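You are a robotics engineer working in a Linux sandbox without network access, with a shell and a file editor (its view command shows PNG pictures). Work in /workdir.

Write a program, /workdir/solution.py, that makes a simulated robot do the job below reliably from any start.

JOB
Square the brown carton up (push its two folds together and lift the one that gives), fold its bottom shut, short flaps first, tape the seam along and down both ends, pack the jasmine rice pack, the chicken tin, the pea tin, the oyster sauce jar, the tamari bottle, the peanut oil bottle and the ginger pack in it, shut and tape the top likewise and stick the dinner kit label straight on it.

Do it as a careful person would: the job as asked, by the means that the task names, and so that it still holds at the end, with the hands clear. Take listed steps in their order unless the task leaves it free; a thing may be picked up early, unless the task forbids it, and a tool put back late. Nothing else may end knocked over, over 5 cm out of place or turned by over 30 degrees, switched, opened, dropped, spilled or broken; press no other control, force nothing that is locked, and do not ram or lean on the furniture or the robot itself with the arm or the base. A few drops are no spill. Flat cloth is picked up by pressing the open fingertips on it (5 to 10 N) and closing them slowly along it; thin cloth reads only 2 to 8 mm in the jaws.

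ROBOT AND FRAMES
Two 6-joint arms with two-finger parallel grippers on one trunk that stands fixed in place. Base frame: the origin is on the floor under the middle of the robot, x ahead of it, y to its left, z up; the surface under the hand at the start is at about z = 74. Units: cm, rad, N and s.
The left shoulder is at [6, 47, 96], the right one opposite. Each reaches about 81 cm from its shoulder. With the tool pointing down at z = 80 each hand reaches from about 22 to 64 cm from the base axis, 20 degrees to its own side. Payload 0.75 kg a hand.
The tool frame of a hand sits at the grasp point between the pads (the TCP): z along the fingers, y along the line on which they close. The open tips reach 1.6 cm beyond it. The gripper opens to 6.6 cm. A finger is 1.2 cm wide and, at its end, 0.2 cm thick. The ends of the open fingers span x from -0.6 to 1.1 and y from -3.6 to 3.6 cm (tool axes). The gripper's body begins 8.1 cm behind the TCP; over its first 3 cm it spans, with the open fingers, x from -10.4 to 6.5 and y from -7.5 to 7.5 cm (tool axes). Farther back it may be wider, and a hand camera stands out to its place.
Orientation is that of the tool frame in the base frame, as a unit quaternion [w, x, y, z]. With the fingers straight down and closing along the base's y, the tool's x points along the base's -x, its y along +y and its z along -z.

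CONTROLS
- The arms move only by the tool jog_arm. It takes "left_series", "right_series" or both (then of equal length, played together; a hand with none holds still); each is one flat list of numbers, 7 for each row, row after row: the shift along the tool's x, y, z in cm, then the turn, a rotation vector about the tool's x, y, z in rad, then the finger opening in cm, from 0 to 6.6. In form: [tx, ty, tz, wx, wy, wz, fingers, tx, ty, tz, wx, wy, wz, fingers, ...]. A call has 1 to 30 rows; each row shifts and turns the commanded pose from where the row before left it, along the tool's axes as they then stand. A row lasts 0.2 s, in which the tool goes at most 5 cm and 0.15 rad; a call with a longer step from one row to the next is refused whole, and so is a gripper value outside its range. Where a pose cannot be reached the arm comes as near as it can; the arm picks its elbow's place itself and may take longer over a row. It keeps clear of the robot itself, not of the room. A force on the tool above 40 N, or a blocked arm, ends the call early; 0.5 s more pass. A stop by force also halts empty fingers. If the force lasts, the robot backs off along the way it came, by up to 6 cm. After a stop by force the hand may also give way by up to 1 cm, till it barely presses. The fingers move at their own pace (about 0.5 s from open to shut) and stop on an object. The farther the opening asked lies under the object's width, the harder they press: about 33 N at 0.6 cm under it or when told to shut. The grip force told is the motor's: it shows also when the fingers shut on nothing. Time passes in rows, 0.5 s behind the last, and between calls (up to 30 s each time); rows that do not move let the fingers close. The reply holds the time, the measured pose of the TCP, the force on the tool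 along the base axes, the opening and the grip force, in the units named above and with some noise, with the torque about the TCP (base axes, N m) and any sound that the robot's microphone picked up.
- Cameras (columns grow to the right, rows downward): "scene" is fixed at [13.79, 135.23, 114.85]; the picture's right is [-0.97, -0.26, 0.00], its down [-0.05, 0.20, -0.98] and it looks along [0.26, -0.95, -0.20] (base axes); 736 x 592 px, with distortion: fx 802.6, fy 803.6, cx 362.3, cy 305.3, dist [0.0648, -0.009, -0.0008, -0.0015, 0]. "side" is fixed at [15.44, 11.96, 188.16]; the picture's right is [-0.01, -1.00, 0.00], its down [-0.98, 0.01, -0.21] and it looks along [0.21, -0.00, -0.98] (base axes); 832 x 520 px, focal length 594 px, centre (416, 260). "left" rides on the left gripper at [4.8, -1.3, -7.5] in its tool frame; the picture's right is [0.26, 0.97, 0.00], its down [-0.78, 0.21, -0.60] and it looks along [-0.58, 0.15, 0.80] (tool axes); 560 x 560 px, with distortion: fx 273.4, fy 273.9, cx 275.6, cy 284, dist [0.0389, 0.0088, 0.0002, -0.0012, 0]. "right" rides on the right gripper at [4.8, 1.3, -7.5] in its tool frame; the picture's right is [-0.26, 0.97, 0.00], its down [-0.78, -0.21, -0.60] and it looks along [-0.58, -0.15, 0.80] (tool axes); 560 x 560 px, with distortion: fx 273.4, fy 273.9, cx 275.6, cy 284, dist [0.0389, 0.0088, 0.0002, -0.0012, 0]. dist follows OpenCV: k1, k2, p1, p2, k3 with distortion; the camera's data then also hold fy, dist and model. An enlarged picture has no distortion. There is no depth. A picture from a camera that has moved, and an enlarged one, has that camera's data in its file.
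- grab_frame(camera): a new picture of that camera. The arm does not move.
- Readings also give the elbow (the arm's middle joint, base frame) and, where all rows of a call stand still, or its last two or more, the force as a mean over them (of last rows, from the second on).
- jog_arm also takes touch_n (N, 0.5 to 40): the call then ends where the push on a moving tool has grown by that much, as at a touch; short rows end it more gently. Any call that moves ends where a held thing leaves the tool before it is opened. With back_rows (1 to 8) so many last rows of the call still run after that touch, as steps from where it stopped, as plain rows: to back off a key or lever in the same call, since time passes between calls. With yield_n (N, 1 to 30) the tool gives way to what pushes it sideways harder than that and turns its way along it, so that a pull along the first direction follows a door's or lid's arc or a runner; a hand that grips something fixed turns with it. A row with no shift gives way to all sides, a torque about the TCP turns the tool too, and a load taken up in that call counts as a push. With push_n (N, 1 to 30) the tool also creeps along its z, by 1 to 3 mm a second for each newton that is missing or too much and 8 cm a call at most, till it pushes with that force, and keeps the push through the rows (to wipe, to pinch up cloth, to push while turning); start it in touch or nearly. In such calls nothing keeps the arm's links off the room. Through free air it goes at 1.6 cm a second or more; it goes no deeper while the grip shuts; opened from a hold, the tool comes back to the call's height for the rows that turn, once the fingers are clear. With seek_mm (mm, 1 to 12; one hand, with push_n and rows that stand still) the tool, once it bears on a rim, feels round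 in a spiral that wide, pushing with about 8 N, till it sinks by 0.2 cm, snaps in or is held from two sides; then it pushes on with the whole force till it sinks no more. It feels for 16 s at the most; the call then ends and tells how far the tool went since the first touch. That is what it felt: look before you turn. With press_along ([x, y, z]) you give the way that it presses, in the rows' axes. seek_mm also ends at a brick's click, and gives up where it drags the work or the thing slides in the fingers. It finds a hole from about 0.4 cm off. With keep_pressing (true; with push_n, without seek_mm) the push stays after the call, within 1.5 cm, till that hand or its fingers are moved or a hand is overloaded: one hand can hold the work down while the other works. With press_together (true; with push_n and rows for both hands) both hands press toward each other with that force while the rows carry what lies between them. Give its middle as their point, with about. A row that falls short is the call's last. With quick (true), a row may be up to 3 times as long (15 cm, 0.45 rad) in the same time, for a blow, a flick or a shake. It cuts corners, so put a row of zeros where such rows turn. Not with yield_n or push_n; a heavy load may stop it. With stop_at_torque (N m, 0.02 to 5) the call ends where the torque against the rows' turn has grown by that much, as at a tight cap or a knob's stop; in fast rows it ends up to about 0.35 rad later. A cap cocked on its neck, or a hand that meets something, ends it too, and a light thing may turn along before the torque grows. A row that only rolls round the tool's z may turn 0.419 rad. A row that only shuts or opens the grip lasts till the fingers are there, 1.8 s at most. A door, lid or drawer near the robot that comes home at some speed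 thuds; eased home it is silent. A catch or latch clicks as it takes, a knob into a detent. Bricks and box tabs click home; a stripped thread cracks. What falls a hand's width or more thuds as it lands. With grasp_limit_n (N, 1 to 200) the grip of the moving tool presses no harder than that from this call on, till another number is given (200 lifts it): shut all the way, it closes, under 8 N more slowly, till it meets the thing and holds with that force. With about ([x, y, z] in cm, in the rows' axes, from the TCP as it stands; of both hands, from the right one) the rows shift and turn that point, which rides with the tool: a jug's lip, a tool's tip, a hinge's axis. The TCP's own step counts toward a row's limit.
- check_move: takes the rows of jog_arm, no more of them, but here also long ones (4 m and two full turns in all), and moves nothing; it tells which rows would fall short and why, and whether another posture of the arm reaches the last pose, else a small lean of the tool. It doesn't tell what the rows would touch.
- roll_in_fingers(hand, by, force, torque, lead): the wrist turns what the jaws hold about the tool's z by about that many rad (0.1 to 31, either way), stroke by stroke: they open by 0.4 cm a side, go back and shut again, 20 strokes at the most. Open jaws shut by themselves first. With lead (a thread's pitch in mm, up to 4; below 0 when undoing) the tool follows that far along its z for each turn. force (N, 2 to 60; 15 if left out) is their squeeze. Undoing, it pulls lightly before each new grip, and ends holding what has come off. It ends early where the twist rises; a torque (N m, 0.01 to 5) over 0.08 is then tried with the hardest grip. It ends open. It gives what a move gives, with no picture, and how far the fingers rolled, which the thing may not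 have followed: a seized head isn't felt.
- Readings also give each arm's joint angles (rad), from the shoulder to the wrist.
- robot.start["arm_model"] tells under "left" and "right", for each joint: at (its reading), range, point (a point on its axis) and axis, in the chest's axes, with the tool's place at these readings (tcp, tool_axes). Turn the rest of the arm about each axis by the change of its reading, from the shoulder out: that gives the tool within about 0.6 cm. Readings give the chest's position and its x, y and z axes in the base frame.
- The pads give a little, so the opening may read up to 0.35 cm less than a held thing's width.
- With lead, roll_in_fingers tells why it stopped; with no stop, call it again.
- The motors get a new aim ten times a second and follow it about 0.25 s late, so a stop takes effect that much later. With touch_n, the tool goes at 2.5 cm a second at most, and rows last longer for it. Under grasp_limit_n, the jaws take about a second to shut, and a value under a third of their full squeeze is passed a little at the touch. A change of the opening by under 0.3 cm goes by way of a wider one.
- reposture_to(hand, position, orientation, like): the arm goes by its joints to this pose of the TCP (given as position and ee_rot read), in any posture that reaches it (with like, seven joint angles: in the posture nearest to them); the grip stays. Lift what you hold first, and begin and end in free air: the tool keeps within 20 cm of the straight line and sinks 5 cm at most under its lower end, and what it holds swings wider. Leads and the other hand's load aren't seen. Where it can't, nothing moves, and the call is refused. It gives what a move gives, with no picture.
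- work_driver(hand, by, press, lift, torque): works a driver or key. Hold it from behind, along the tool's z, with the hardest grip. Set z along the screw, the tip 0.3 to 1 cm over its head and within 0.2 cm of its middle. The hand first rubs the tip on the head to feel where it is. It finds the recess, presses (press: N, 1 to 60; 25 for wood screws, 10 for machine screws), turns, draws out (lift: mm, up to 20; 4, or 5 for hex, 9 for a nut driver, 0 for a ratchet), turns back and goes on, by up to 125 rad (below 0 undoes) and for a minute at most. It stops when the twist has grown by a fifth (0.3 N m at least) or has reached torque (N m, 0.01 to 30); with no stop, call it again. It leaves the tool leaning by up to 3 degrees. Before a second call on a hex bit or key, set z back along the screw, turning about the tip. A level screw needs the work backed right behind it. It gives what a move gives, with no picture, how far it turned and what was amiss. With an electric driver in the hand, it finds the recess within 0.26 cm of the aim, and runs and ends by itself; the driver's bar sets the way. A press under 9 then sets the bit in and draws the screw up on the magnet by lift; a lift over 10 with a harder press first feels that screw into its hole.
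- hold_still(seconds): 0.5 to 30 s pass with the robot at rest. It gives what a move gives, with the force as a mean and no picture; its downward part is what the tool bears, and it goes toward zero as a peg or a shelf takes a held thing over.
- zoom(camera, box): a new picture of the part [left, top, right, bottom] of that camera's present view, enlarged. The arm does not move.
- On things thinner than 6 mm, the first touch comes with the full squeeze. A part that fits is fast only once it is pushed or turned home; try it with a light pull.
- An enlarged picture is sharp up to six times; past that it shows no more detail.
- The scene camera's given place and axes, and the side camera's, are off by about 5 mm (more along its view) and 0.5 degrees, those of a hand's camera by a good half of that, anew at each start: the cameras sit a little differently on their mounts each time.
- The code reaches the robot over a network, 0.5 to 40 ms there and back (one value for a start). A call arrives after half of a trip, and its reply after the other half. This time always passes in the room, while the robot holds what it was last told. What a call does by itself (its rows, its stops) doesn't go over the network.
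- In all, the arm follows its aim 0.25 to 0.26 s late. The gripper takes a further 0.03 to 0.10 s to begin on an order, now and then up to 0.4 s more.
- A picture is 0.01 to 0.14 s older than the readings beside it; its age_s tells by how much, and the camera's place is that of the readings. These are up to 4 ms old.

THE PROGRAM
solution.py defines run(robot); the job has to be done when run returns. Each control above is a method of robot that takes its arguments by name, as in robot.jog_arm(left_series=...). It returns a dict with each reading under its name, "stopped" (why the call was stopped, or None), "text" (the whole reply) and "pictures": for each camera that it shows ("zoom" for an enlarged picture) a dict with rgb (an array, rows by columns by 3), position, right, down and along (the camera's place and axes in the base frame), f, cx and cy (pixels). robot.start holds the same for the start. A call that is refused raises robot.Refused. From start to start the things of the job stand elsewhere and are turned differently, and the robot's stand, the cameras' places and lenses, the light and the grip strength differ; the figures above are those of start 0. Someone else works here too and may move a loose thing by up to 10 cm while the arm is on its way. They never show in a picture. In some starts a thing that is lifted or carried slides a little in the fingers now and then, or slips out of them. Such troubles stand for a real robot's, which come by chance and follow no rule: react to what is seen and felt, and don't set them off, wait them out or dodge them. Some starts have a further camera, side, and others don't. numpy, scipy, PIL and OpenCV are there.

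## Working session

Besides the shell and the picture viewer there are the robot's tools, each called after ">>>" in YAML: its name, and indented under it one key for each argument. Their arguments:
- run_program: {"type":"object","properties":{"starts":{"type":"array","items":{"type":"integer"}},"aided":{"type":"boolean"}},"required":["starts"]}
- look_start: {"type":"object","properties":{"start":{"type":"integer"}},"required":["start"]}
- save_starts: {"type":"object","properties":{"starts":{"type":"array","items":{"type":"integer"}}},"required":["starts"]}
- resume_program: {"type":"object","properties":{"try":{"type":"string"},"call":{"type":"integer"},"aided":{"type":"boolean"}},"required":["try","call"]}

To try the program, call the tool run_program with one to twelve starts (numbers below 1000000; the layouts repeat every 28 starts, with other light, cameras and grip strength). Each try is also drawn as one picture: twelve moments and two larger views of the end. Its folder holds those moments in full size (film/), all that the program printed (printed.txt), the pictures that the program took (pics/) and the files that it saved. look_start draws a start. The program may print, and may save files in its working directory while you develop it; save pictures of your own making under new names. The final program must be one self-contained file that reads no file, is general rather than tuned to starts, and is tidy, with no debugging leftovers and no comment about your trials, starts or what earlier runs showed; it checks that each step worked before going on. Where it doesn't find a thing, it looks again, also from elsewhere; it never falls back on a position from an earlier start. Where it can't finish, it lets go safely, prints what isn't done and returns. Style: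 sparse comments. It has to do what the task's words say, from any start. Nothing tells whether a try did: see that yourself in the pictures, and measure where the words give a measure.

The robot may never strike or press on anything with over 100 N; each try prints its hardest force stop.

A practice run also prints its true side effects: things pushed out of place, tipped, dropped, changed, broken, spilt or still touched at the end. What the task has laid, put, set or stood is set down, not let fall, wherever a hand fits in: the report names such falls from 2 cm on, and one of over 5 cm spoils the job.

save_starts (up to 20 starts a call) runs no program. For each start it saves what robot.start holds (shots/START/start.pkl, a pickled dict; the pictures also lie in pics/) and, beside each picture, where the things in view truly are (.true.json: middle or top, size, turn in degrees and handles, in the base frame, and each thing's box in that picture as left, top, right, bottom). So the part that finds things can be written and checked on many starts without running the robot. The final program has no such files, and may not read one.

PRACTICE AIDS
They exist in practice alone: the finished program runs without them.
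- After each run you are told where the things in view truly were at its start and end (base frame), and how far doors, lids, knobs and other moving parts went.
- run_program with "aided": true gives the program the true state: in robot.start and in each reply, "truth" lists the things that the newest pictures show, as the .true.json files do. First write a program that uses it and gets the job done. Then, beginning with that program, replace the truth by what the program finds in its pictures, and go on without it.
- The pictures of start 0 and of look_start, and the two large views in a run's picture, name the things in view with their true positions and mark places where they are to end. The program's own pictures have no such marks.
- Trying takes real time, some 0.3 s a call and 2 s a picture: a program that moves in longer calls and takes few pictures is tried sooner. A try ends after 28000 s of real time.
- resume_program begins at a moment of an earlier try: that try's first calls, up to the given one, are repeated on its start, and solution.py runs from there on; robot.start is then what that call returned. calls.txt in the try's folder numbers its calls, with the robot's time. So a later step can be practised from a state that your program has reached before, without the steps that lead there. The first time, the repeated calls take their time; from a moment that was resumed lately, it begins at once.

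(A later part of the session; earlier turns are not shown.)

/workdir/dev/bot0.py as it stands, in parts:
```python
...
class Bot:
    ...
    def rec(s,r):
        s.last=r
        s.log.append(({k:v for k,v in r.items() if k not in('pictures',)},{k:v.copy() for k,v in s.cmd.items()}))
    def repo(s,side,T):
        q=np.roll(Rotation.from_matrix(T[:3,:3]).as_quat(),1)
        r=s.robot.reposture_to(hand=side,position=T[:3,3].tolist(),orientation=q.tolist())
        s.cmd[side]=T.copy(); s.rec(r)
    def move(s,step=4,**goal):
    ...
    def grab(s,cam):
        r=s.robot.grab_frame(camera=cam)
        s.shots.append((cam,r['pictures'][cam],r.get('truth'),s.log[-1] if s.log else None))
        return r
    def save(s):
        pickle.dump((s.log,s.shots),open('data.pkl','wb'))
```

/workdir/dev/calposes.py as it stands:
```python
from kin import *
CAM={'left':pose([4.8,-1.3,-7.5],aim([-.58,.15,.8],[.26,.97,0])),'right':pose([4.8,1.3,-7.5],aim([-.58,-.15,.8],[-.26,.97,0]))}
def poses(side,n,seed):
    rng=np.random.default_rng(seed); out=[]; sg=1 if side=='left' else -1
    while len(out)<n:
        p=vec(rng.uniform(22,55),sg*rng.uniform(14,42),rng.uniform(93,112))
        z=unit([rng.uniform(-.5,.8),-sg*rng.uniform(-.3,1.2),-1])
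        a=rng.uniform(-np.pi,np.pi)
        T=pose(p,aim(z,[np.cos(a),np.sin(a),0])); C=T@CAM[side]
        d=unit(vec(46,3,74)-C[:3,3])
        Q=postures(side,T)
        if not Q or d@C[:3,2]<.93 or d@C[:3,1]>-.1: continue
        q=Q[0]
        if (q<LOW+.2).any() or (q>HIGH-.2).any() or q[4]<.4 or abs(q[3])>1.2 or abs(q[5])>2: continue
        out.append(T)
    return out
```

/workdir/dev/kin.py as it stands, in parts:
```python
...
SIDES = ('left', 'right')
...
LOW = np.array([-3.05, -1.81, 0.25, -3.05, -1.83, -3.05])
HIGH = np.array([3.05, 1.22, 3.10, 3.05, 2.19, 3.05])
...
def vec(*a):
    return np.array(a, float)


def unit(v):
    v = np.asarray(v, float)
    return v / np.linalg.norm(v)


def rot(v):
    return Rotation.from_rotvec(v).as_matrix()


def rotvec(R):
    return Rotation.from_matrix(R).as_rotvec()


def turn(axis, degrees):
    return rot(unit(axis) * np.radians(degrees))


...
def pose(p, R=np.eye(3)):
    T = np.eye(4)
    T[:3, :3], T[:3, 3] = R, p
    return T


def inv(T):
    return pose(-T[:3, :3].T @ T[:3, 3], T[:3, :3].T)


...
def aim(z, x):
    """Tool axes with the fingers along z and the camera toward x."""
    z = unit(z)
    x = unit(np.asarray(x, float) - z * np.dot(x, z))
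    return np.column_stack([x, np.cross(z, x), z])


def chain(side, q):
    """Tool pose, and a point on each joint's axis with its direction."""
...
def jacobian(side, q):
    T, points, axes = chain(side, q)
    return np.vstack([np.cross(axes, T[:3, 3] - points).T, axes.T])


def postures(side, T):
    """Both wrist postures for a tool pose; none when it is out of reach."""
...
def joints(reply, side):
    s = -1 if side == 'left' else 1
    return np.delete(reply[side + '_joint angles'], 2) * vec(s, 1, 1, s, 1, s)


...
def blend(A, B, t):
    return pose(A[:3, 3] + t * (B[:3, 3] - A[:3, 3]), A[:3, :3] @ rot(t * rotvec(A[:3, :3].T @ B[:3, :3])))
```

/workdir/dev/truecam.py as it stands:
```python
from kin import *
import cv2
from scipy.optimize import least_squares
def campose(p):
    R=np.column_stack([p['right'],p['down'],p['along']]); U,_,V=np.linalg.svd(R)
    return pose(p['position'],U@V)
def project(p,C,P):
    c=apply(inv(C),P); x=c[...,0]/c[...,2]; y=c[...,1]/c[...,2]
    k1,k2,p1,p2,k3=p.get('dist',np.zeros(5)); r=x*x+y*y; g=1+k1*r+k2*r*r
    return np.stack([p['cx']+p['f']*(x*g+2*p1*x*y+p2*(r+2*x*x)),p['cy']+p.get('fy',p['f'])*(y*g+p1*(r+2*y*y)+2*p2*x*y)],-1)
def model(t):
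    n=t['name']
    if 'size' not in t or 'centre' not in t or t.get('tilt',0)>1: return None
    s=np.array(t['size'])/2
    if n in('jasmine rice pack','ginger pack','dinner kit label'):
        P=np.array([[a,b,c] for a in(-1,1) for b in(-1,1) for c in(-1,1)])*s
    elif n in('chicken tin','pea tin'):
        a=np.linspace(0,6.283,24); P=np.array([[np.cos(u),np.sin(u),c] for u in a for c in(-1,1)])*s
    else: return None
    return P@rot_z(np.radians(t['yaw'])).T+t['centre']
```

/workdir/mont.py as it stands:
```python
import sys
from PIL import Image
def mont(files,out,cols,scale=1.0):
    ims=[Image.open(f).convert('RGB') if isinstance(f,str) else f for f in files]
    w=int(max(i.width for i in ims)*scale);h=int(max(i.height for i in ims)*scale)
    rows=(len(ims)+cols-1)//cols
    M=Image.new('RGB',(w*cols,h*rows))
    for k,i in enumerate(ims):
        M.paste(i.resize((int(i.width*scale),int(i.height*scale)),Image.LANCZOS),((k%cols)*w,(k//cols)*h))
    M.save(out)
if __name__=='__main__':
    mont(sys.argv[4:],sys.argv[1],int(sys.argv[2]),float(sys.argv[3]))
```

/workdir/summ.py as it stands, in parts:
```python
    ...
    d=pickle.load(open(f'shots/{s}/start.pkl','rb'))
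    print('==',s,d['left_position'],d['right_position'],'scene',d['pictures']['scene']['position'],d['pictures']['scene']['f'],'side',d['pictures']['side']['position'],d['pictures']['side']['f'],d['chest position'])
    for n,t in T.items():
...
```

```bash
cd /workdir/dev; cat >> kin.py <<'E'


def weight_torques(side, q):
    T, points, axes = chain(side, q)
    masses = ((0.8, 0.35 * points[1] + 0.65 * points[2], 2), (0.75, 0.4 * points[2] + 0.6 * points[3], 3),
              (1.0, points[3] + 9 * T[:3, 2], 6))
    torque = np.zeros(6)
    for mass, centre, n in masses:
        arm = centre - points[:n]
        torque[:n] += 0.0981 * mass * (arm[:, 0] * axes[:n, 1] - arm[:, 1] * axes[:n, 0])
    return torque
E
cat > a1.py <<'E'
import pickle,sys
from truecam import *
np.set_printoptions(precision=2,suppress=True,linewidth=160)
rows=[]
for side in SIDES:
  for s in (10,11,24,26):
    log,shots=pickle.load(open(f'../runs/005_start{s}/data.pkl','rb'))
    for (r0,c0),(r,cmd) in zip(log[1:],log[2:]):
        q=joints(r,side); path=np.array([postures(side,blend(c0[side],cmd[side],t))[0] for t in np.linspace(0,1,20)])
        rows.append((side,s,q,path,weight_torques(side,q),r))
for q0 in (.005,.015,.03,.06):
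    S=[]
    for side,s,q,path,G,r in rows:
        st=np.zeros(6)
        for d in np.diff(path,axis=0): st=np.clip(st+d/q0,-1,1)
        S.append(st)
    S=np.array(S); G=np.array([r[4] for r in rows]); e=np.array([r[3][-1]-r[2] for r in rows])*1e3
    o=[]
    for j in range(6):
        A=np.c_[G[:,j],S[:,j]]; k=np.linalg.lstsq(A,e[:,j],rcond=1e-6)[0]; o.append([*k,(e[:,j]-A@k).std()])
    print(q0,np.array(o).T)
    if q0==.015: K=np.array(o)
# force model
for lam in (0,.3,1,3,10,100):
  def f(x):
    o=[]
    for side,s,q,path,G,r in rows:
        J=jacobian(side,q); J[:3]/=100
        tau=-x[:6]*((path[-1]-q)-x[6:12]*G/1e3)
        w=np.linalg.solve(J@J.T+np.diag([1e-6]*3+[lam]*3),J@tau)
        o.append((w-np.r_[r[side+'_contact_force'],r[side+'_wrist_torque']])*[1,1,1,5,5,5])
    return np.ravel(o)
  R=least_squares(f,np.r_[[50]*6,K[:,0]]); print(lam,R.x,R.fun.reshape(-1,6).std(0))
E
python3 a1.py
```

```text
0.005 [[ 0.   -2.84 -1.34 -7.18 -4.47 -0.  ]
 [ 5.03 16.67 11.36  5.06  7.21  6.41]
 [ 4.2   7.43  6.14  4.47  4.95  5.99]]
0.015 [[ 0.   -2.72 -1.24 -7.32 -4.5  -0.  ]
 [ 5.31 16.84 11.28  5.05  7.19  6.41]
 [ 4.23  7.27  6.23  4.53  4.96  5.99]]
0.03 [[ 0.   -2.66 -1.19 -6.92 -4.46 -0.  ]
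 [ 5.15 16.68 11.15  5.3   7.38  6.41]
 [ 4.37  7.48  6.39  4.55  5.16  5.99]]
0.06 [[ 0.   -2.68 -1.13 -6.96 -6.11 -0.  ]
 [ 5.15 17.01 11.28  5.13  7.17  6.45]
 [ 4.38  7.42  6.52  4.68  5.37  5.99]]
0 [  27.81   38.37   45.28   -0.95  -15.45   -4.34 -725.65   -1.87   -0.45 -183.96  -12.16   -0.  ] [3.89 2.13 2.39 1.82 2.7  1.93]
0.3 [  35.8    46.08   87.42   -2.32  -16.97   -6.3   606.06   -2.26   -0.7  -176.81   -4.44   -0.  ] [3.72 1.83 2.33 1.64 2.28 1.84]
1 [  39.25   51.59  142.69    6.07    3.61   -6.44 1697.62   -2.31   -0.82   91.39 -129.74   -0.  ] [3.63 1.7  2.29 1.25 1.64 1.56]
3 [  45.88   53.49  205.23   28.73   44.9    -1.44 -730.06   -2.1    -0.95   19.33  -27.29   -0.  ] [3.63 1.76 2.27 0.77 0.93 1.  ]
10 [ 54.56  51.7  240.48  51.92  58.24   1.37 474.27  -1.97  -1.     7.51 -26.5   -0.  ] [3.69 1.91 2.28 0.49 0.7  0.53]
100 [  55.73   48.99  250.31   55.35   54.    -69.29 -932.78   -1.91   -0.96    3.96  -31.23   -0.  ] [3.73 2.01 2.29 0.48 0.82 0.6 ]
```

```bash
cd /workdir; cat > solution.py <<'E'
import sys; sys.path.insert(0,'/workdir/dev')
from bot0 import *
from calposes import CAM
np.set_printoptions(precision=2,suppress=True,linewidth=160)
def run(robot):
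    b=Bot(robot); f=open('log.txt','w')
    T=pose([35,-25,105],aim([0,0,-1],[-1,0,0])); b.repo('right',T)
    q0=postures('right',T)[0]
    for j in range(6):
        for d in (.15,0,-.15,0,-.01,-.02,-.04):
            qc=q0.copy(); qc[j]+=d
            b.move(right=chain('right',qc)[0]); r=b.last; q=joints(r,'right')
            J=jacobian('right',q); J[:3]/=100
            print(j,d,((qc-q)*1e3).round(),J[:3].T@r['right_contact_force'],J[3:].T@r['right_wrist_torque'],file=f)
    def campose(side,pos,look,right): return pose(pos,aim(np.array(look)-pos,right))@inv(CAM[side])
    # gun from above
    b.move(right=campose('right',vec(36,-39,106),(36,-39,74),[0,1,0])); b.grab('right')
    b.move(right=campose('right',vec(55,-36,100),(52,-36,74),[0,1,0])); b.grab('right')
    for box in ([140,0,420,280],):
        r=robot.zoom(camera='right',box=box); b.shots.append(('zoom',r['pictures']['zoom'],r.get('truth'),b.log[-1]))
    b.move(right=campose('right',vec(42,-10,105),(60,0,100),[-.4,1,0])); b.grab('right')
    r=robot.zoom(camera='right',box=[120,0,420,300])
    # hand seen by hand
    b.move(right=pose([30,-14,100],aim([0,0,-1],[-1,0,0])),left=campose('left',vec(30,25,112),(30,-14,112),[1,0,0]))
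    b.grab('left')
    for a in (90,):
        b.move(right=pose([30,-14,100],turn(Z,a)@aim([0,0,-1],[-1,0,0]))); b.grab('left')
    b.save()
E
cd dev; python3 -c "
from calposes import *
def campose(side,pos,look,right): return postures(side,pose(pos,aim(np.array(look)-pos,right))@inv(CAM[side]))[:1]
print(campose('right',vec(36,-39,106),(36,-39,74),[0,1,0]),campose('right',vec(55,-36,100),(52,-36,74),[0,1,0]),campose('right',vec(42,-10,105),(60,0,100),[-.4,1,0]),campose('left',vec(30,25,112),(30,-14,112),[1,0,0]),sep='\n')"
```

```text
[array([ 0.19116924,  0.27983885,  1.63695205,  0.11466503,  1.85761709,
       -0.07253122])]
[]
[array([ 0.81749786,  0.42394638,  1.25044911, -0.25203861,  0.81384635,
        0.18224084])]
[array([-0.5587848 , -0.24719132,  1.92079821, -0.88608442,  1.06191737,
        1.55830981])]
```

>>> run_program:
  starts: [24]
  aided: true

```text
start 24: the program ran to its end; ended at 50 s after 55 calls; force stops 0; side effects: none; picture: runs/006_start24/film.png
truly, at the start (base frame, cm): brown carton middle [44.7, 3.0, 74.2], turned -90.0 degrees; jasmine rice pack middle [65.9, 10.6, 78.4], turned 143.0 degrees; brown carton inside top [39.7, 3.0, 82.3], turned -90.0 degrees; chicken tin middle [31.7, 22.5, 77.0], turned 116.0 degrees; pea tin middle [49.5, 39.2, 77.7], turned -28.0 degrees; oyster sauce jar middle [66.8, 38.3, 77.3], turned -179.0 degrees; tamari bottle middle [57.2, 27.5, 78.5], turned 33.0 degrees; peanut oil bottle middle [42.8, 20.2, 78.0], turned 15.0 degrees; ginger pack middle [33.3, 42.4, 77.0], turned 4.0 degrees; dinner kit label middle [66.7, -36.0, 81.5], turned -90.0 degrees; brown carton back bottom flap middle [35.1, -13.0, 75.1], turned to 0.0 degrees (shut 90.0, open 0.0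); brown carton front bottom flap middle [35.1, 3.0, 74.2], turned to 0.0 degrees (shut 90.0, open 0.0); brown carton left bottom flap middle [35.5, 6.0, 74.8], turned to 0.0 degrees (shut 90.0, open 0.0); brown carton right bottom flap middle [35.5, -16.0, 74.5], turned to -0.0 degrees (shut 90.0, open 0.0); brown carton back wall middle [44.7, -13.0, 75.1], turned to 178.0 degrees (shut 90.0, open 0.0); brown carton left wall middle [44.7, 6.0, 74.8], turned to 2.0 degrees (shut 90.0, open 0.0)
truly, at the end (base frame, cm): brown carton middle [44.7, 3.0, 74.2], turned -90.0 degrees; jasmine rice pack middle [65.9, 10.6, 78.4], turned 143.0 degrees; brown carton inside top [39.7, 3.0, 82.3], turned -90.0 degrees; chicken tin middle [31.7, 22.5, 77.0], turned 116.0 degrees; pea tin middle [49.5, 39.2, 77.7], turned -28.0 degrees; oyster sauce jar middle [66.8, 38.3, 77.3], turned -179.0 degrees; tamari bottle middle [57.2, 27.5, 78.5], turned 33.0 degrees; peanut oil bottle middle [42.8, 20.2, 78.0], turned 15.0 degrees; ginger pack middle [33.3, 42.4, 77.0], turned 4.0 degrees; dinner kit label middle [66.7, -36.0, 81.5], turned -90.0 degrees; brown carton back bottom flap middle [35.1, -13.0, 75.1], turned to 0.0 degrees (shut 90.0, open 0.0); brown carton right bottom flap middle [35.5, -16.0, 74.5], turned to -0.0 degrees (shut 90.0, open 0.0); brown carton back wall middle [44.7, -13.0, 75.1], turned to 178.0 degrees (shut 90.0, open 0.0); brown carton front bottom flap middle [35.1, 3.0, 74.2], turned to 0.0 degrees (shut 90.0, open 0.0); brown carton left bottom flap middle [35.5, 6.0, 74.8], turned to 0.0 degrees (shut 90.0, open 0.0); brown carton left wall middle [44.7, 6.0, 74.8], turned to 2.0 degrees (shut 90.0, open 0.0)
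truly, parts that move: brown carton back bottom flap turns from 90 (shut) to 0 (open) degrees: 0 at the start, 0 to 0 on the way, 0 at the end; brown carton front bottom flap turns from 90 (shut) to 0 (open) degrees: 0 at the start, 0 to 0 on the way, 0 at the end; brown carton left bottom flap turns from 90 (shut) to 0 (open) degrees: 0 at the start, 0 to 0 on the way, 0 at the end; brown carton right bottom flap turns from 90 (shut) to 0 (open) degrees: -0 at the start, -0 to -0 on the way, -0 at the end; brown carton back wall turns from 90 (shut) to 0 (open) degrees: 178 at the start, 178 to 178 on the way, 178 at the end; brown carton left wall turns from 90 (shut) to 0 (open) degrees: 2 at the start, 2 to 2 on the way, 2 at the end; brown carton back top flap turns from 90 (shut) to 0 (open) degrees: 0 at the start, 0 to 0 on the way, 0 at the end; brown carton right wall turns from 90 (shut) to 0 (open) degrees: 2 at the start, 2 to 2 on the way, 2 at the end
```

```bash
cd /workdir; cat runs/006*/log.txt; python3 mont.py v/a.jpg 3 1 $(ls runs/006*/pics/*.png | sed -n '5p;6p;7p;9,11p')
```

```text
0 0.15 [  7. -34.  -1.  -2.  -3.   3.] [-0.21 -0.18 -2.94 -0.11 -1.97  0.  ] [-0.01  0.13  0.13 -0.09  0.13  0.01]
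0 0 [ -4. -27.  -6.   0.  -3.   3.] [ 0.14 -0.64 -3.44  0.08 -2.04  0.  ] [-0.03  0.28  0.28  0.06  0.28  0.03]
0 -0.15 [ -7. -27.  -7.   2.  -3.  -0.] [ 0.03  0.72 -0.31  0.02 -0.64  0.  ] [-0.01 -0.13 -0.13 -0.06 -0.13  0.01]
0 0 [ -2. -27.  -6.   0.  -3.  -5.] [-0.37 -0.42 -2.24 -0.2  -1.33  0.  ] [ 0.    0.28  0.28  0.05  0.28 -0.  ]
0 -0.01 [ -9. -27.  -7.   0.  -3.  -4.] [ 0.05  0.44 -1.09  0.03 -1.02 -0.  ] [-0.02  0.21  0.21  0.05  0.21  0.02]
0 -0.02 [ -6. -25.  -7.   0.  -1.  -2.] [-0.    0.04 -1.68 -0.   -1.21 -0.  ] [-0.02  0.23  0.23  0.07  0.23  0.02]
0 -0.04 [ -7. -25.  -7.   0.  -1.  -0.] [ 0.23 -0.34 -1.67  0.13 -0.98 -0.  ] [ 0.    0.23  0.23  0.05  0.23 -0.  ]
1 0.15 [ -0.   4. -11.  -2.   4.  -0.] [-0.16 -0.72  0.2  -0.08  0.56 -0.  ] [ 0.02 -0.01 -0.01 -0.02 -0.01 -0.02]
1 0 [ -2. -25. -18.  -2.   6.  -4.] [-0.52  0.06 -2.48 -0.28 -1.78 -0.  ] [ 0.    0.06  0.06 -0.01  0.06  0.  ]
1 -0.15 [ -2. -29. -18.   0.   4.  -4.] [ 0.14  1.63  1.12  0.08 -0.17 -0.  ] [-0.03 -0.28 -0.28 -0.04 -0.28  0.03]
1 0 [ -2.   6. -18.   0.   6.  -4.] [0.13 0.01 1.04 0.07 0.72 0.  ] [ 0.03  0.04  0.04 -0.06  0.04 -0.03]
1 -0.01 [ -2.  -7. -16.  -2.   6.  -4.] [ 0.35  1.09  2.9   0.19  1.4  -0.  ] [-0.02 -0.22 -0.22  0.01 -0.22  0.02]
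1 -0.02 [ -2. -17. -16.  -2.   6.  -4.] [0.24 0.77 1.07 0.13 0.3  0.  ] [-0.05 -0.03 -0.03  0.07 -0.03  0.05]
1 -0.04 [ -2. -37. -13.   0.   1.  -4.] [-0.15  2.3   1.59 -0.09 -0.22  0.  ] [ 0.02 -0.26 -0.26  0.06 -0.26 -0.02]
2 0.15 [-2.  5. -9.  0.  4. -4.] [ 0.23 -0.99 -1.39  0.14 -0.31  0.  ] [ 0.    0.22  0.22  0.03  0.22 -0.  ]
2 0 [ -0.   5. -27.   0.   2.  -0.] [0.39 0.45 2.85 0.22 1.73 0.  ] [-0.02 -0.1  -0.1  -0.05 -0.1   0.02]
2 -0.15 [ -0.   5. -34.  -2.   4.  -0.] [-0.02  0.89  2.75 -0.01  1.54 -0.  ] [-0.01  0.03  0.03 -0.01  0.03  0.01]
2 0 [-0.  3. -6. -2.  4. -0.] [-0.02 -0.9  -1.23 -0.01 -0.34 -0.  ] [ 0.   -0.2  -0.2   0.07 -0.2  -0.  ]
2 -0.01 [ -0.   3. -19.  -2.   2.  -0.] [-0.22  0.96  2.95 -0.13  1.52 -0.  ] [ 0.01 -0.27 -0.27  0.01 -0.27 -0.01]
2 -0.02 [ -0.   3. -19.  -2.   1.  -0.] [-0.07  1.16  3.56 -0.04  1.84 -0.  ] [-0.01 -0.21 -0.21  0.   -0.21  0.01]
2 -0.04 [ -0.   3. -21.  -2.   1.  -0.] [ 0.31  0.67  2.78  0.17  1.6  -0.  ] [ 0.01 -0.   -0.    0.09 -0.   -0.01]
3 0.15 [-0.  3. -1.  5.  1.  1.] [-0.02 -1.22 -1.07  0.09 -0.05 -0.  ] [-0.02 -0.04 -0.04 -0.08 -0.04  0.01]
3 0 [-0. -1. -4. -9.  1.  1.] [ 0.1  -0.85 -1.01  0.06 -0.22  0.  ] [-0.03  0.19  0.19  0.06  0.19  0.03]
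3 -0.15 [ 1. -2. -6. -9. -1.  1.] [ 0.06 -0.08  1.1   0.13  0.82 -0.  ] [ 0.03 -0.07 -0.07  0.04 -0.07 -0.02]
3 0 [ 1. -2. -6.  3. -3.  3.] [ 0.18 -0.96 -1.21  0.1  -0.29 -0.  ] [ 0.01  0.2   0.2  -0.05  0.2  -0.01]
3 -0.01 [ 1. -2. -6. -1. -3.  5.] [-0.55 -1.13 -1.6  -0.31 -0.46 -0.  ] [ 0.03  0.15  0.15  0.06  0.15 -0.03]
3 -0.02 [ 1. -2. -6. -4. -3.  5.] [-0.21 -0.97 -0.35 -0.12  0.32 -0.  ] [ 0.01  0.13  0.13  0.06  0.13 -0.01]
3 -0.04 [ 1. -4. -6. -5. -3.  5.] [-0.27 -0.23  1.02 -0.13  0.85 -0.  ] [ 0.01  0.11  0.11  0.07  0.11 -0.01]
4 0.15 [ 1. -6. -6.  2.  1.  3.] [ 0.21  0.34  2.89  0.13  1.72 -0.  ] [-0.01 -0.22 -0.22 -0.05 -0.22  0.02]
4 0 [  1.  -8.  -4.  -2. -12.   3.] [-0.18 -0.56 -0.03 -0.1   0.31  0.  ] [ 0.04  0.23  0.23 -0.08  0.23 -0.04]
4 -0.15 [ 1. -8. -6. -2. -6.  3.] [ 0.22 -1.34 -1.98  0.11 -0.71 -0.  ] [-0.01  0.24  0.24 -0.07  0.24  0.  ]
4 0 [ 1. -8. -6. -2.  9.  3.] [ 0.09 -0.76 -1.14  0.05 -0.36  0.  ] [-0.02 -0.22 -0.22  0.05 -0.22  0.02]
4 -0.01 [ 1. -8. -6. -2. -1.  3.] [-0.14 -0.45  0.28 -0.08  0.46 -0.  ] [ 0.    0.01  0.01  0.01  0.01 -0.  ]
4 -0.02 [ 1. -8. -6. -2. -2.  3.] [-0.14 -0.47 -0.77 -0.08 -0.27 -0.  ] [0.   0.27 0.27 0.03 0.27 0.  ]
4 -0.04 [ 1. -8. -6. -2. -3.  3.] [ 0.09 -0.94 -0.97  0.05 -0.15 -0.  ] [0.   0.25 0.25 0.08 0.25 0.  ]
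5 0.15 [ 1. -8. -6. -2.  9.  7.] [-0.32 -0.62 -1.49 -0.17 -0.69  0.  ] [ 0.   -0.27 -0.27 -0.01 -0.27 -0.  ]
5 0 [ 1. -8. -9. -2.  8. -0.] [-0.26  0.04 -0.1  -0.14 -0.09 -0.  ] [-0.04 -0.27 -0.27  0.03 -0.27  0.04]
5 -0.15 [ 1. -8. -9. -2.  4. -4.] [ 0.06  0.19  0.97  0.03  0.57 -0.  ] [-0.03 -0.27 -0.27 -0.02 -0.27  0.03]
5 0 [ 1. -8. -7. -2.  1.  7.] [-0.28  0.46  2.24 -0.16  1.31  0.  ] [ 0.03 -0.28 -0.28 -0.03 -0.28 -0.03]
5 -0.01 [ 1. -8. -7. -2. -1. -3.] [0.17 0.1  0.12 0.1  0.03 0.  ] [ 0.03  0.16  0.16  0.03  0.16 -0.03]
5 -0.02 [ 1. -8. -7. -2.  1. -5.] [ 0.12 -0.39 -0.24  0.06  0.05 -0.  ] [-0.03  0.18  0.18 -0.    0.18  0.03]
5 -0.04 [ 1. -8. -7. -2.  1. -2.] [ 0.28 -0.45 -0.32  0.15  0.04 -0.  ] [-0.01  0.15  0.15  0.04  0.15  0.01]
```

View /workdir/v/a.jpg

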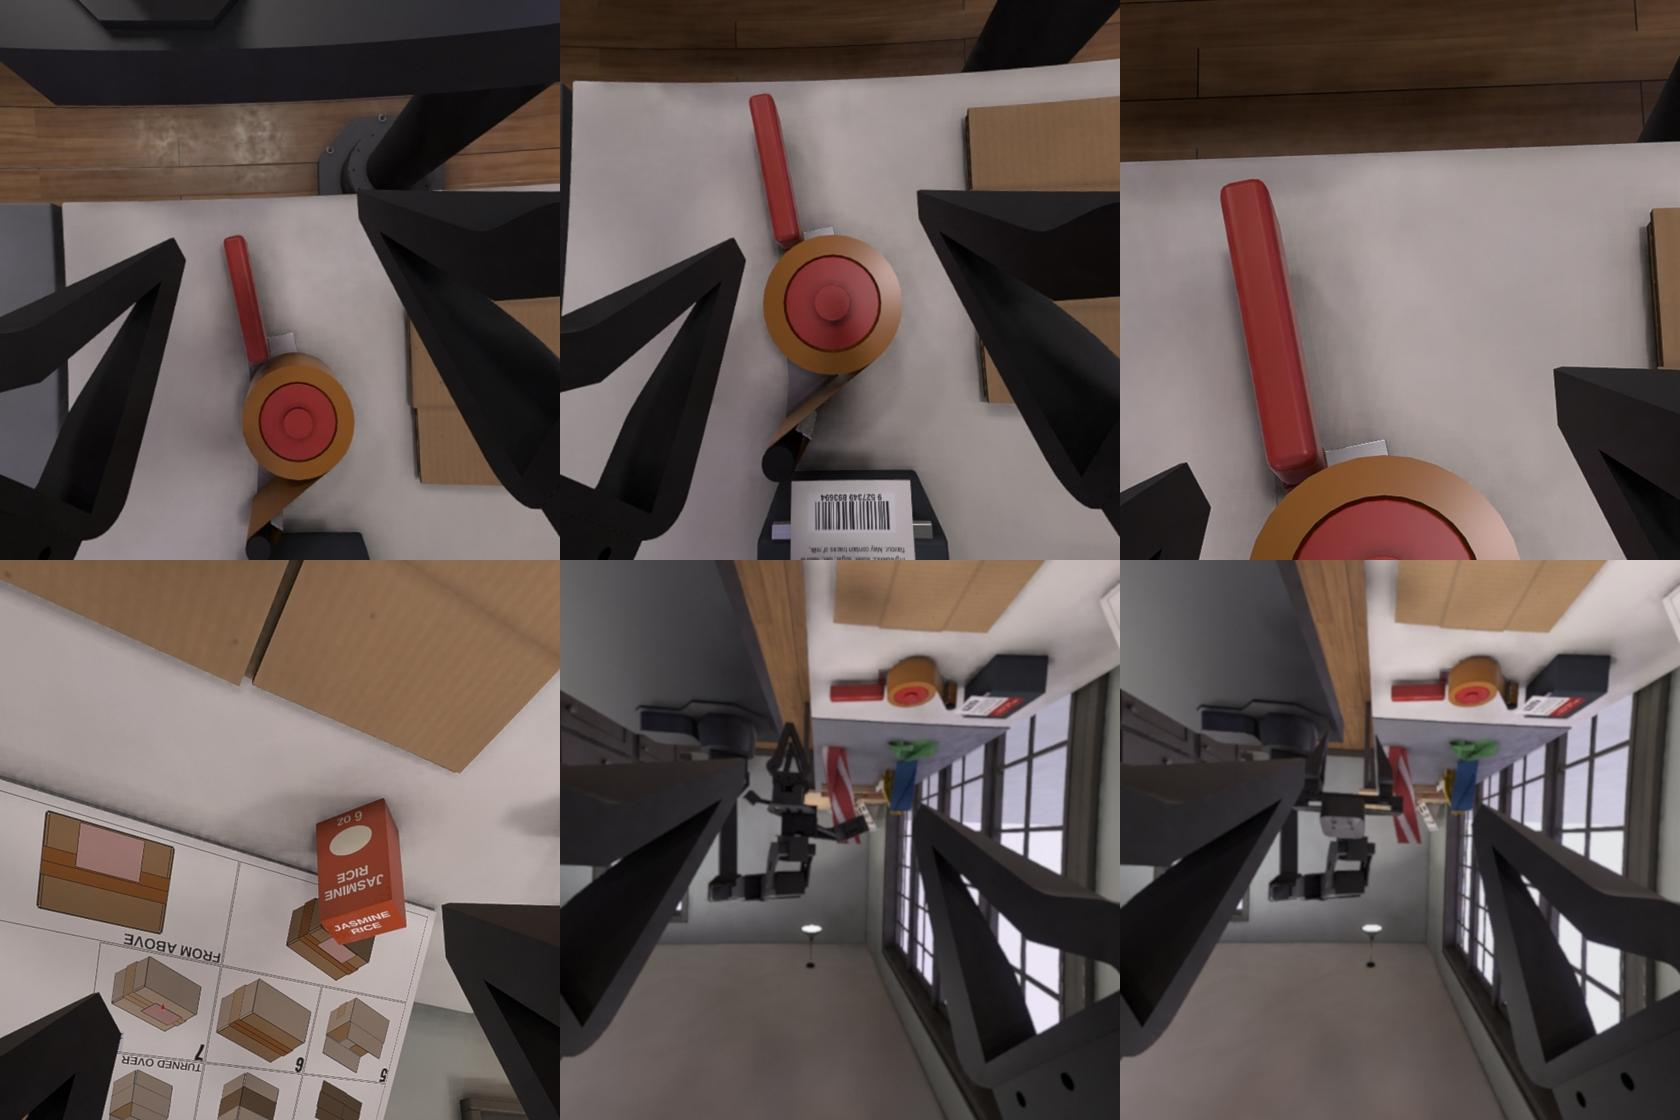

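```bash
cd /workdir/dev; cat > a4.py <<'E'
import pickle,sys
from truecam import *
D=pickle.load(open('cal.pkl','rb')); out={}
for (s,side),V in D.items():
    V=[v for v in V if len(v[3][0])>70 and np.linalg.norm(v[2][:3,3]-v[1]['position'])<3]
    M=np.mean([inv(chain(side,joints(v[0],side))[0])@campose(v[1]) for v in V],0); U,_,Vt=np.linalg.svd(M[:3,:3]); M[:3,:3]=U@Vt
    Q=[postures(side,campose(v[1])@inv(M))[0] for v in V]; G=[weight_torques(side,q) for q in Q]
    sig=np.array([1,1,1,2,2,4]+[1e-3,.1,.2,.5,.5,1e-3]+[.3]*6)
    cam=lambda x,i:chain(side,Q[i]+np.radians(x[:6]+x[6:12]*G[i]))[0]@M@pose(x[12:15],rot(np.radians(x[15:18])))
    f=lambda x:np.concatenate([((project(v[1],cam(x*sig,i),v[3][0])-v[3][1])*v[3][2]).sum(1)*.3 for i,v in enumerate(V)]+[x])
    x=least_squares(f,np.zeros(18)).x*sig
    key=tuple(pickle.load(open(f'../shots/{s}/start.pkl','rb'))['pictures']['scene']['position'])
    out.setdefault(key,{})[side]=x
    if s==24: print(side,M.round(4))
pickle.dump(out,open('calib.pkl','wb'))
E
python3 a4.py
cat > motion.py <<'E'
from kin import *

DROOP = vec(0, 2.7, 2.0, 5.0, 4.0, 0) / 1000
DRAG = vec(4, 16, 10, 5, 6, 5) / 1000
OPEN = 6.6


class Trouble(Exception):
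    pass


class Arm:
    """Keeps the commanded joints and the measured errors of one arm."""

    def __init__(self, side, reply):
        self.side = side
        self.sign = 1 if side == 'left' else -1
        self.errors = np.zeros(18)
        self.grip = OPEN
        self.read(reply)
        self.resync()

    def read(self, reply):
        self.reading = joints(reply, self.side)
        self.gap = reply[self.side + '_finger_gap']
        self.force = np.array(reply[self.side + '_contact_force'])

    def offset(self, q):
        return np.radians(self.errors[:6] + self.errors[6:12] * weight_torques(self.side, q))

    def resync(self):
        self.sent = chain(self.side, self.reading - DROOP * weight_torques(self.side, self.reading))[0]
        self.q = self.reading + self.offset(self.reading)
        self.drag = np.zeros(6)
        self.trim = np.zeros(6)

    @property
    def goal(self):
        return chain(self.side, self.q)[0]

    @property
    def at(self):
        return chain(self.side, self.reading + self.offset(self.reading))[0]

    def solve(self, T, like=None):
        like = self.q if like is None else like
        options = [q for q in postures(self.side, T) if (q > LOW).all() and (q < HIGH).all()]
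        if not options:
            raise Trouble(f'the {self.side} hand cannot reach {T[:3, 3].round()}')
        return min(options, key=lambda q: np.abs(q - like).sum())

    def row(self, q):
        self.drag = np.clip(self.drag + (q - self.q) / 0.008, -1, 1)
        self.q = q
        T = chain(self.side, q - self.offset(q) - DROOP * weight_torques(self.side, q) + DRAG * self.drag + self.trim)[0]
        step = inv(self.sent) @ T
        shift, spin = step[:3, 3], rotvec(step[:3, :3])
        shift, spin = shift / max(1, np.linalg.norm(shift) / 4.99), spin / max(1, np.linalg.norm(spin) / 0.149)
        self.sent = self.sent @ pose(shift, rot(spin))
        return [float(v) for v in (*shift, *spin, self.grip)]


class Hands:
    def __init__(self, robot):
        self.robot = robot
        self.arms = {side: Arm(side, robot.start) for side in SIDES}
        self.left, self.right = self.arms['left'], self.arms['right']
        self.reply = robot.start

    def note(self, reply):
        self.reply = reply
        for arm in self.arms.values():
            arm.read(reply)

    def play(self, tracks, **options):
        """Sends joint tracks of equal length; returns why it stopped early, or None."""
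        count = len(next(iter(tracks.values())))
        for first in range(0, count, 30):
            series = {side + '_series': [v for q in track[first:first + 30] for v in self.arms[side].row(q)]
                      for side, track in tracks.items()}
            self.note(self.robot.jog_arm(**series, **options))
            if self.reply['stopped']:
                for side in tracks:
                    self.arms[side].resync()
                return self.reply['stopped']
        return None

    def move(self, left=None, right=None, speed=18.0, **options):
        """Moves one or both hands straight through a pose or a list of poses."""
        ways = {side: [self.arms[side].goal] + (way if isinstance(way, list) else [way])
                for side, way in (('left', left), ('right', right)) if way is not None}
        legs = max(len(way) for way in ways.values()) - 1
        ways = {side: way + way[-1:] * (legs + 1 - len(way)) for side, way in ways.items()}
        steps = [[inv(way[k]) @ way[k + 1] for way in ways.values()] for k in range(legs)]
        spin = min(0.12, 0.02 * speed)
        clock = np.cumsum([0] + [max(max(np.linalg.norm(D[:3, 3]) / (0.2 * speed),
                                         np.linalg.norm(rotvec(D[:3, :3])) / spin, 1e-3) for D in step) for step in steps])
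        rows = int(np.ceil(clock[-1]))
        tracks = {}
        for side, way in ways.items():
            q, tracks[side] = self.arms[side].q, []
            for s in np.interp(np.arange(1, rows + 1) * clock[-1] / rows, clock, np.arange(legs + 1)):
                k = min(int(s), legs - 1)
                q = self.arms[side].solve(blend(way[k], way[k + 1], s - k), q)
                tracks[side].append(q)
        return self.play(tracks, **options)

    def swing(self, left=None, right=None):
        """Moves through free air by the joints."""
        ends = {side: q if q.ndim == 1 else self.arms[side].solve(q)
                for side, q in (('left', left), ('right', right)) if q is not None}
        rows = 1
        for side, q in ends.items():
            way = [chain(side, p)[0] for p in np.linspace(self.arms[side].q, q, 21)]
            for A, B in zip(way, way[1:]):
                D = inv(A) @ B
                rows = max(rows, 20 * np.linalg.norm(D[:3, 3]) / 4.2, 20 * np.linalg.norm(rotvec(D[:3, :3])) / 0.13)
            rows = max(rows, np.abs(q - self.arms[side].q).max() / 0.2)
        return self.play({side: np.linspace(self.arms[side].q, q, int(rows) + 2)[1:] for side, q in ends.items()})

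    def grip(self, left=None, right=None, **options):
        tracks = {}
        for side, gap in (('left', left), ('right', right)):
            if gap is not None:
                self.arms[side].grip = gap
                tracks[side] = [self.arms[side].q]
        return self.play(tracks, **options)
E
cat > devutil.py <<'E'
import pickle, os, time, cv2, traceback
from motion import *
np.set_printoptions(precision=1,suppress=True,linewidth=200)
LOG=open('log.txt','w')
def log(*a): print(*a,file=LOG,flush=True)
class Counting:
    def __init__(s,robot): s.r=robot; s.start=robot.start; s.Refused=robot.Refused; s.n=0
    def __getattr__(s,name):
        def call(**k):
            s.n+=1; r=getattr(s.r,name)(**k); s.lastany=r
            if r['stopped']: log('   !! call',s.n,'stopped:',r['stopped'])
            extra={a:b for a,b in r.items() if a not in KNOWN and 'joints allow' not in a and not a.startswith(('left_','right_'))}
            if extra and name!='zoom': log('   -- call',s.n,extra)
            return r
        return call
KNOWN={'stopped','text','time','chest position','chest axes','pictures','truth','taken'}
def begin(robot,resume=None):
    robot=Counting(robot); h=Hands(robot)
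    if resume:
        st=pickle.load(open(f'/workdir/runs/{resume}.pkl','rb')); robot.n=st['n']
        for k in SIDES: h.arms[k].__dict__.update(st[k])
        h.mem=st['mem']
    else:
        c=pickle.load(open('/workdir/dev/calib.pkl','rb'))[tuple(robot.start['pictures']['scene']['position'])]
        for k in SIDES: h.arms[k].errors=c[k]; h.arms[k].resync()
        h.mem={}
    return h
def mark(h,name):
    h.note(h.robot.hold_still(seconds=.5))
    pickle.dump({'n':h.robot.n,'mem':h.mem,**{k:h.arms[k].__dict__ for k in SIDES}},open(name+'.pkl','wb')); log('## mark',name,'call',h.robot.n)
def truth(h): return {t['name']:t for t in h.robot.lastany['truth']}
def pic(h,name,cam='scene',at=None,size=30):
    if at is None: r=h.robot.grab_frame(camera=cam); p=r['pictures'][cam]
    else:
        if cam not in h.mem or cam in SIDES: h.mem[cam]=h.robot.grab_frame(camera=cam)['pictures'][cam]
        p=h.mem[cam]; d=np.array(at)-p['position']; z=d@p['along']; u=p['cx']+p['f']*(d@p['right'])/z; v=p['cy']+p['f']*(d@p['down'])/z; s=p['f']*size/z
        H,W=p['rgb'].shape[:2]
        p=h.robot.zoom(camera=cam,box=[max(0,u-s),max(0,v-s*H/W),min(W,u+s),min(H,v+s*H/W)])['pictures']['zoom']
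    im=p['rgb'][...,::-1].copy(); cv2.putText(im,name,(5,25),0,.8,(0,255,255),2); cv2.imwrite(f'v_{h.robot.n:03d}_{name}.jpg',im); return p
def state(h,tag=''):
    T=truth(h); o=[]
    for n,t in T.items():
        if 'now' in t: o.append(''.join(w[0] for w in n.split()[2:])+'=%g'%t['now'])
    for n in('brown carton','red tape gun'):
        if n in T: o.append(f"{n[-3:]}{T[n]['centre']} y{T[n]['yaw']:g} t{T[n]['tilt']:g}")
    log(h.robot.n,tag,'t',h.reply['time'],' '.join(sorted(o)),*[f"| {k[0]} e{a.at[:3,3]-a.goal[:3,3]} F{a.force.round()} g{a.gap}" for k,a in h.arms.items()])
TIP=pose([0.25,0,1.6])
def tip(p,z,x): return pose(p,aim(z,x))@inv(TIP)
def lean(deg,toward): return -Z*np.cos(np.radians(deg))+unit(toward)*np.sin(np.radians(deg))
E
cat > ../show.sh <<'E'
#!/bin/bash
# show.sh [cols] [scale] [dir]
d=${3:-$(ls -d /workdir/runs/* | tail -1)}; echo $d; cat $d/log.txt | cut -c1-260; python3 /workdir/mont.py /workdir/v/a.jpg ${1:-3} ${2:-0.7} $d/v_*.jpg
E
chmod +x ../show.sh; cd ..; cat > solution.py <<'E'
import sys; sys.path.insert(0,'/workdir/dev')
from devutil import *
from calposes import CAM
def run(robot):
    h=begin(robot); o=vec(44.7,8,74)
    def campose(side,pos,look,right): return pose(pos,aim(np.array(look)-pos,right))@inv(CAM[side])
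    h.right.grip=0
    h.move(right=pose([30,-14,100],aim([0,0,-1],[-1,0,0])),left=campose('left',vec(30,25,110),(30,-14,122),[1,0,0]))
    p=pic(h,'hx','left',(30,-14,110),17); log(p['f'])
    h.move(right=pose([30,-14,100],turn(Z,90)@aim([0,0,-1],[-1,0,0])));pic(h,'hy','left',(30,-14,110),17)
    h.right.grip=h.left.grip=6
    def P(a,out=0,up=0,sq=0.5):
        r=np.radians(a); yr=-27; yl=yr+16*np.cos(r)+22
        tl=np.interp(a,[0,45,90,120],[0,5,45,62]); tr=np.interp(a,[0,90],[15,15])
        return dict(left=tip(o+[0,yl+.85+out-sq,.3+up+np.interp(a,[60,90,120],[0,2,3])],lean(tl,-Y),-Y),right=tip(o+[0,yr-.85-out+sq,max(.3,16*np.sin(r)-np.interp(a,[0,60],[.3,1.5]))+up],lean(tr,Y),Y))
    h.move(**P(2,1.5,10)); h.move(**P(2,1.5),speed=8); pic(h,'a','scene',o,35); state(h)
    for a in (2,10,20,40,60,75,90):
        h.move(**P(a),speed=5)
        if a in(2,20,60,90): pic(h,f'a{a}','side',o+[0,-8,8],35)
        state(h,a)
    mark(h,'sq')
    h.move(right=P(90,6,0)['right']); pic(h,'rel','side',o+[0,-8,8],35); state(h)
    h.note(h.robot.hold_still(seconds=5)); state(h)
E
```

```text
left [[ 2.5740e-01 -7.7490e-01 -5.7730e-01  4.7928e+00]
 [ 9.6630e-01  2.0740e-01  1.5240e-01 -1.3247e+00]
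 [ 1.6000e-03 -5.9700e-01  8.0220e-01 -7.4410e+00]
 [ 0.0000e+00  0.0000e+00  0.0000e+00  1.0000e+00]]
right [[-2.5710e-01 -7.7540e-01 -5.7670e-01  4.8142e+00]
 [ 9.6640e-01 -2.0610e-01 -1.5360e-01  1.3424e+00]
 [ 2.0000e-04 -5.9680e-01  8.0240e-01 -7.6056e+00]
 [ 0.0000e+00  0.0000e+00  0.0000e+00  1.0000e+00]]
```

>>> run_program:
  starts: [26]
  aided: true

```text
start 26: the program ran to its end; ended at 28 s after 26 calls; force stops 0; side effects: none; picture: runs/007_start26/film.png
truly, at the start (base frame, cm): brown carton middle [44.7, 8.0, 74.2], turned -90.0 degrees; jasmine rice pack middle [31.3, 38.6, 78.4], turned 162.0 degrees; brown carton inside top [39.7, 8.0, 82.3], turned -90.0 degrees; chicken tin middle [53.1, 30.5, 77.0], turned 168.0 degrees; pea tin middle [63.1, 13.4, 77.7], turned 106.0 degrees; oyster sauce jar middle [35.6, 47.8, 77.3], turned -118.0 degrees; tamari bottle middle [61.1, 44.0, 78.5], turned 158.0 degrees; peanut oil bottle middle [52.9, 22.9, 78.0], turned 94.0 degrees; ginger pack middle [38.9, 40.2, 77.0], turned 29.0 degrees; dinner kit label middle [66.7, -31.0, 81.5], turned -90.0 degrees; brown carton back bottom flap middle [35.1, -8.0, 75.1], turned to 0.0 degrees (shut 90.0, open 0.0); brown carton front bottom flap middle [35.1, 8.0, 74.2], turned to 0.0 degrees (shut 90.0, open 0.0); brown carton left bottom flap middle [35.5, 11.0, 74.8], turned to 0.0 degrees (shut 90.0, open 0.0); brown carton back wall middle [44.7, -8.0, 75.1], turned to 178.0 degrees (shut 90.0, open 0.0); brown carton left wall middle [44.7, 11.0, 74.8], turned to 2.0 degrees (shut 90.0, open 0.0); brown carton back top flap middle [54.3, -8.0, 75.1], turned to 0.0 degrees (shut 90.0, open 0.0)
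truly, at the end (base frame, cm): brown carton middle [44.7, 8.0, 74.2], turned -90.0 degrees; jasmine rice pack middle [31.3, 38.6, 78.4], turned 162.0 degrees; brown carton inside top [39.7, 8.0, 82.3], turned -90.0 degrees; chicken tin middle [53.1, 30.5, 77.0], turned 168.0 degrees; pea tin middle [63.1, 13.4, 77.7], turned 106.0 degrees; oyster sauce jar middle [35.6, 47.8, 77.3], turned -118.0 degrees; tamari bottle middle [61.1, 44.0, 78.5], turned 158.0 degrees; peanut oil bottle middle [52.9, 22.9, 78.0], turned 94.0 degrees; ginger pack middle [38.9, 40.2, 77.0], turned 29.0 degrees; dinner kit label middle [66.7, -31.0, 81.5], turned -90.0 degrees; brown carton left top flap middle [53.9, 11.0, 74.8], turned to 0.0 degrees (shut 90.0, open 0.0); brown carton left wall middle [44.7, 11.0, 74.8], turned to 2.0 degrees (shut 90.0, open 0.0); brown carton front top flap middle [54.3, 8.0, 74.2], turned to 0.0 degrees (shut 90.0, open 0.0); brown carton left bottom flap middle [35.5, 11.0, 74.8], turned to 0.0 degrees (shut 90.0, open 0.0); brown carton front bottom flap middle [35.1, 8.0, 74.2], turned to 0.0 degrees (shut 90.0, open 0.0); brown carton back top flap middle [54.3, -8.0, 75.1], turned to 0.0 degrees (shut 90.0, open 0.0)
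truly, parts that move: brown carton back bottom flap turns from 90 (shut) to 0 (open) degrees: 0 at the start, 0 to 0 on the way, 0 at the end; brown carton front bottom flap turns from 90 (shut) to 0 (open) degrees: 0 at the start, 0 to 0 on the way, 0 at the end; brown carton left bottom flap turns from 90 (shut) to 0 (open) degrees: 0 at the start, 0 to 0 on the way, 0 at the end; brown carton back wall turns from 90 (shut) to 0 (open) degrees: 178 at the start, 178 to 178 on the way, 178 at the end; brown carton left wall turns from 90 (shut) to 0 (open) degrees: 2 at the start, 2 to 2 on the way, 2 at the end; brown carton back top flap turns from 90 (shut) to 0 (open) degrees: 0 at the start, 0 to 0 on the way, 0 at the end; brown carton right bottom flap turns from 90 (shut) to 0 (open) degrees: -0 at the start, -0 to -0 on the way, -0 at the end; brown carton left top flap turns from 90 (shut) to 0 (open) degrees: 0 at the start, 0 to 0 on the way, 0 at the end
```

```bash
cd /workdir; ./show.sh 3 .75
```

```text
/workdir/runs/007_start26
622.8
   -- call 7 {'left hand out of reach, approached as far as the arm can': 'row 13 (row 13: joint 6 at its end (1 is at the shoulder); short by 0.8 cm and 0.087 rad)'}
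   -- call 8 {'left hand out of reach, approached as far as the arm can': 'row 2 (row 2: joint 6 at its end (1 is at the shoulder); short by 1.5 cm and 0.017 rad)'}
10  t 11.8 bbf=0 btf=0 bw=178 gun[46.1, -33.6, 76.9] y10 t0 lbf=0 rbf=-0 ton[44.7, 8.0, 74.2] y-90 t0 | l e[-9.  -4.4 23.3] F[ 3. -0.  4.] g5.99 | r e[-7.4  4.2 14.6] F[2. 0. 5.] g5.96
13 2 t 12.7 bbf=0 bw=178 fbf=0 gun[46.1, -33.6, 76.9] y10 t0 lbf=0 lw=2 ton[44.7, 8.0, 74.2] y-90 t0 | l e[-7.7 -3.  22.3] F[-10.   4.  -2.] g5.99 | r e[-9.6  2.7 13.4] F[10.  7. -1.] g5.96
14 10 t 13.7 bbf=0 bw=178 fbf=0 gun[46.1, -33.6, 76.9] y10 t0 lbf=0 lw=2 ton[44.7, 8.0, 74.2] y-90 t0 | l e[-7.2 -2.7 22.1] F[0. 1. 0.] g5.99 | r e[-10.5   2.6  14.2] F[-0. -0. -5.] g5.96
16 20 t 14.8 bbf=0 bw=178 fbf=0 gun[46.1, -33.6, 76.9] y10 t0 lbf=0 lw=2 ton[44.7, 8.0, 74.2] y-90 t0 | l e[-6.7 -2.1 21.8] F[-8.  4. -2.] g5.99 | r e[-10.6   2.   14.1] F[-2. -1. -6.] g5.96
17 40 t 16.4 bbf=0 fbf=0 ftf=0 lbf=0 ltf=0 lw=2 ton[44.7, 8.0, 74.2] y-90 t0 | l e[-4.4 -0.4 20.6] F[-11.   4.  -1.] g5.99 | r e[-10.7   1.1  14.3] F[-1.  0. -6.] g5.96
19 60 t 17.7 bw=178 fbf=0 ftf=0 lbf=0 ltf=0 lw=2 ton[44.7, 8.0, 74.2] y-90 t0 | l e[-1.7  2.1 17.8] F[12. -4. -1.] g5.99 | r e[-10.9   0.4  14.2] F[-1.  0. -6.] g5.96
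20 75 t 19.1 bw=178 fbf=0 ftf=0 lbf=0 ltf=0 lw=2 ton[44.7, 8.0, 74.2] y-90 t0 | l e[ 1.7  5.1 16. ] F[ 7. -3. -2.] g5.99 | r e[-10.9   0.2  14.1] F[-1.  0. -6.] g5.96
22 90 t 20.4 btf=0 fbf=0 ftf=0 lbf=0 ltf=0 lw=2 ton[44.7, 8.0, 74.2] y-90 t0 | l e[ 6.1  8.7 15.1] F[ 3. -1.  1.] g5.99 | r e[-10.9  -0.   14.1] F[ 0.  1. -6.] g5.96
## mark sq call 23
25  t 22.4 btf=0 fbf=0 ftf=0 lbf=0 ltf=0 lw=2 ton[44.7, 8.0, 74.2] y-90 t0 | l e[ 6.   8.7 15. ] F[2. 0. 1.] g5.99 | r e[-5.1  6.2 15.5] F[-10.  -7.  -6.] g5.96
26  t 27.9 btf=0 fbf=0 ftf=0 lbf=0 ltf=0 lw=2 ton[44.7, 8.0, 74.2] y-90 t0 | l e[ 6.   8.7 14.9] F[ 2. -0.  0.] g5.99 | r e[-4.9  6.1 15.6] F[-7. -4. -4.] g5.96
```

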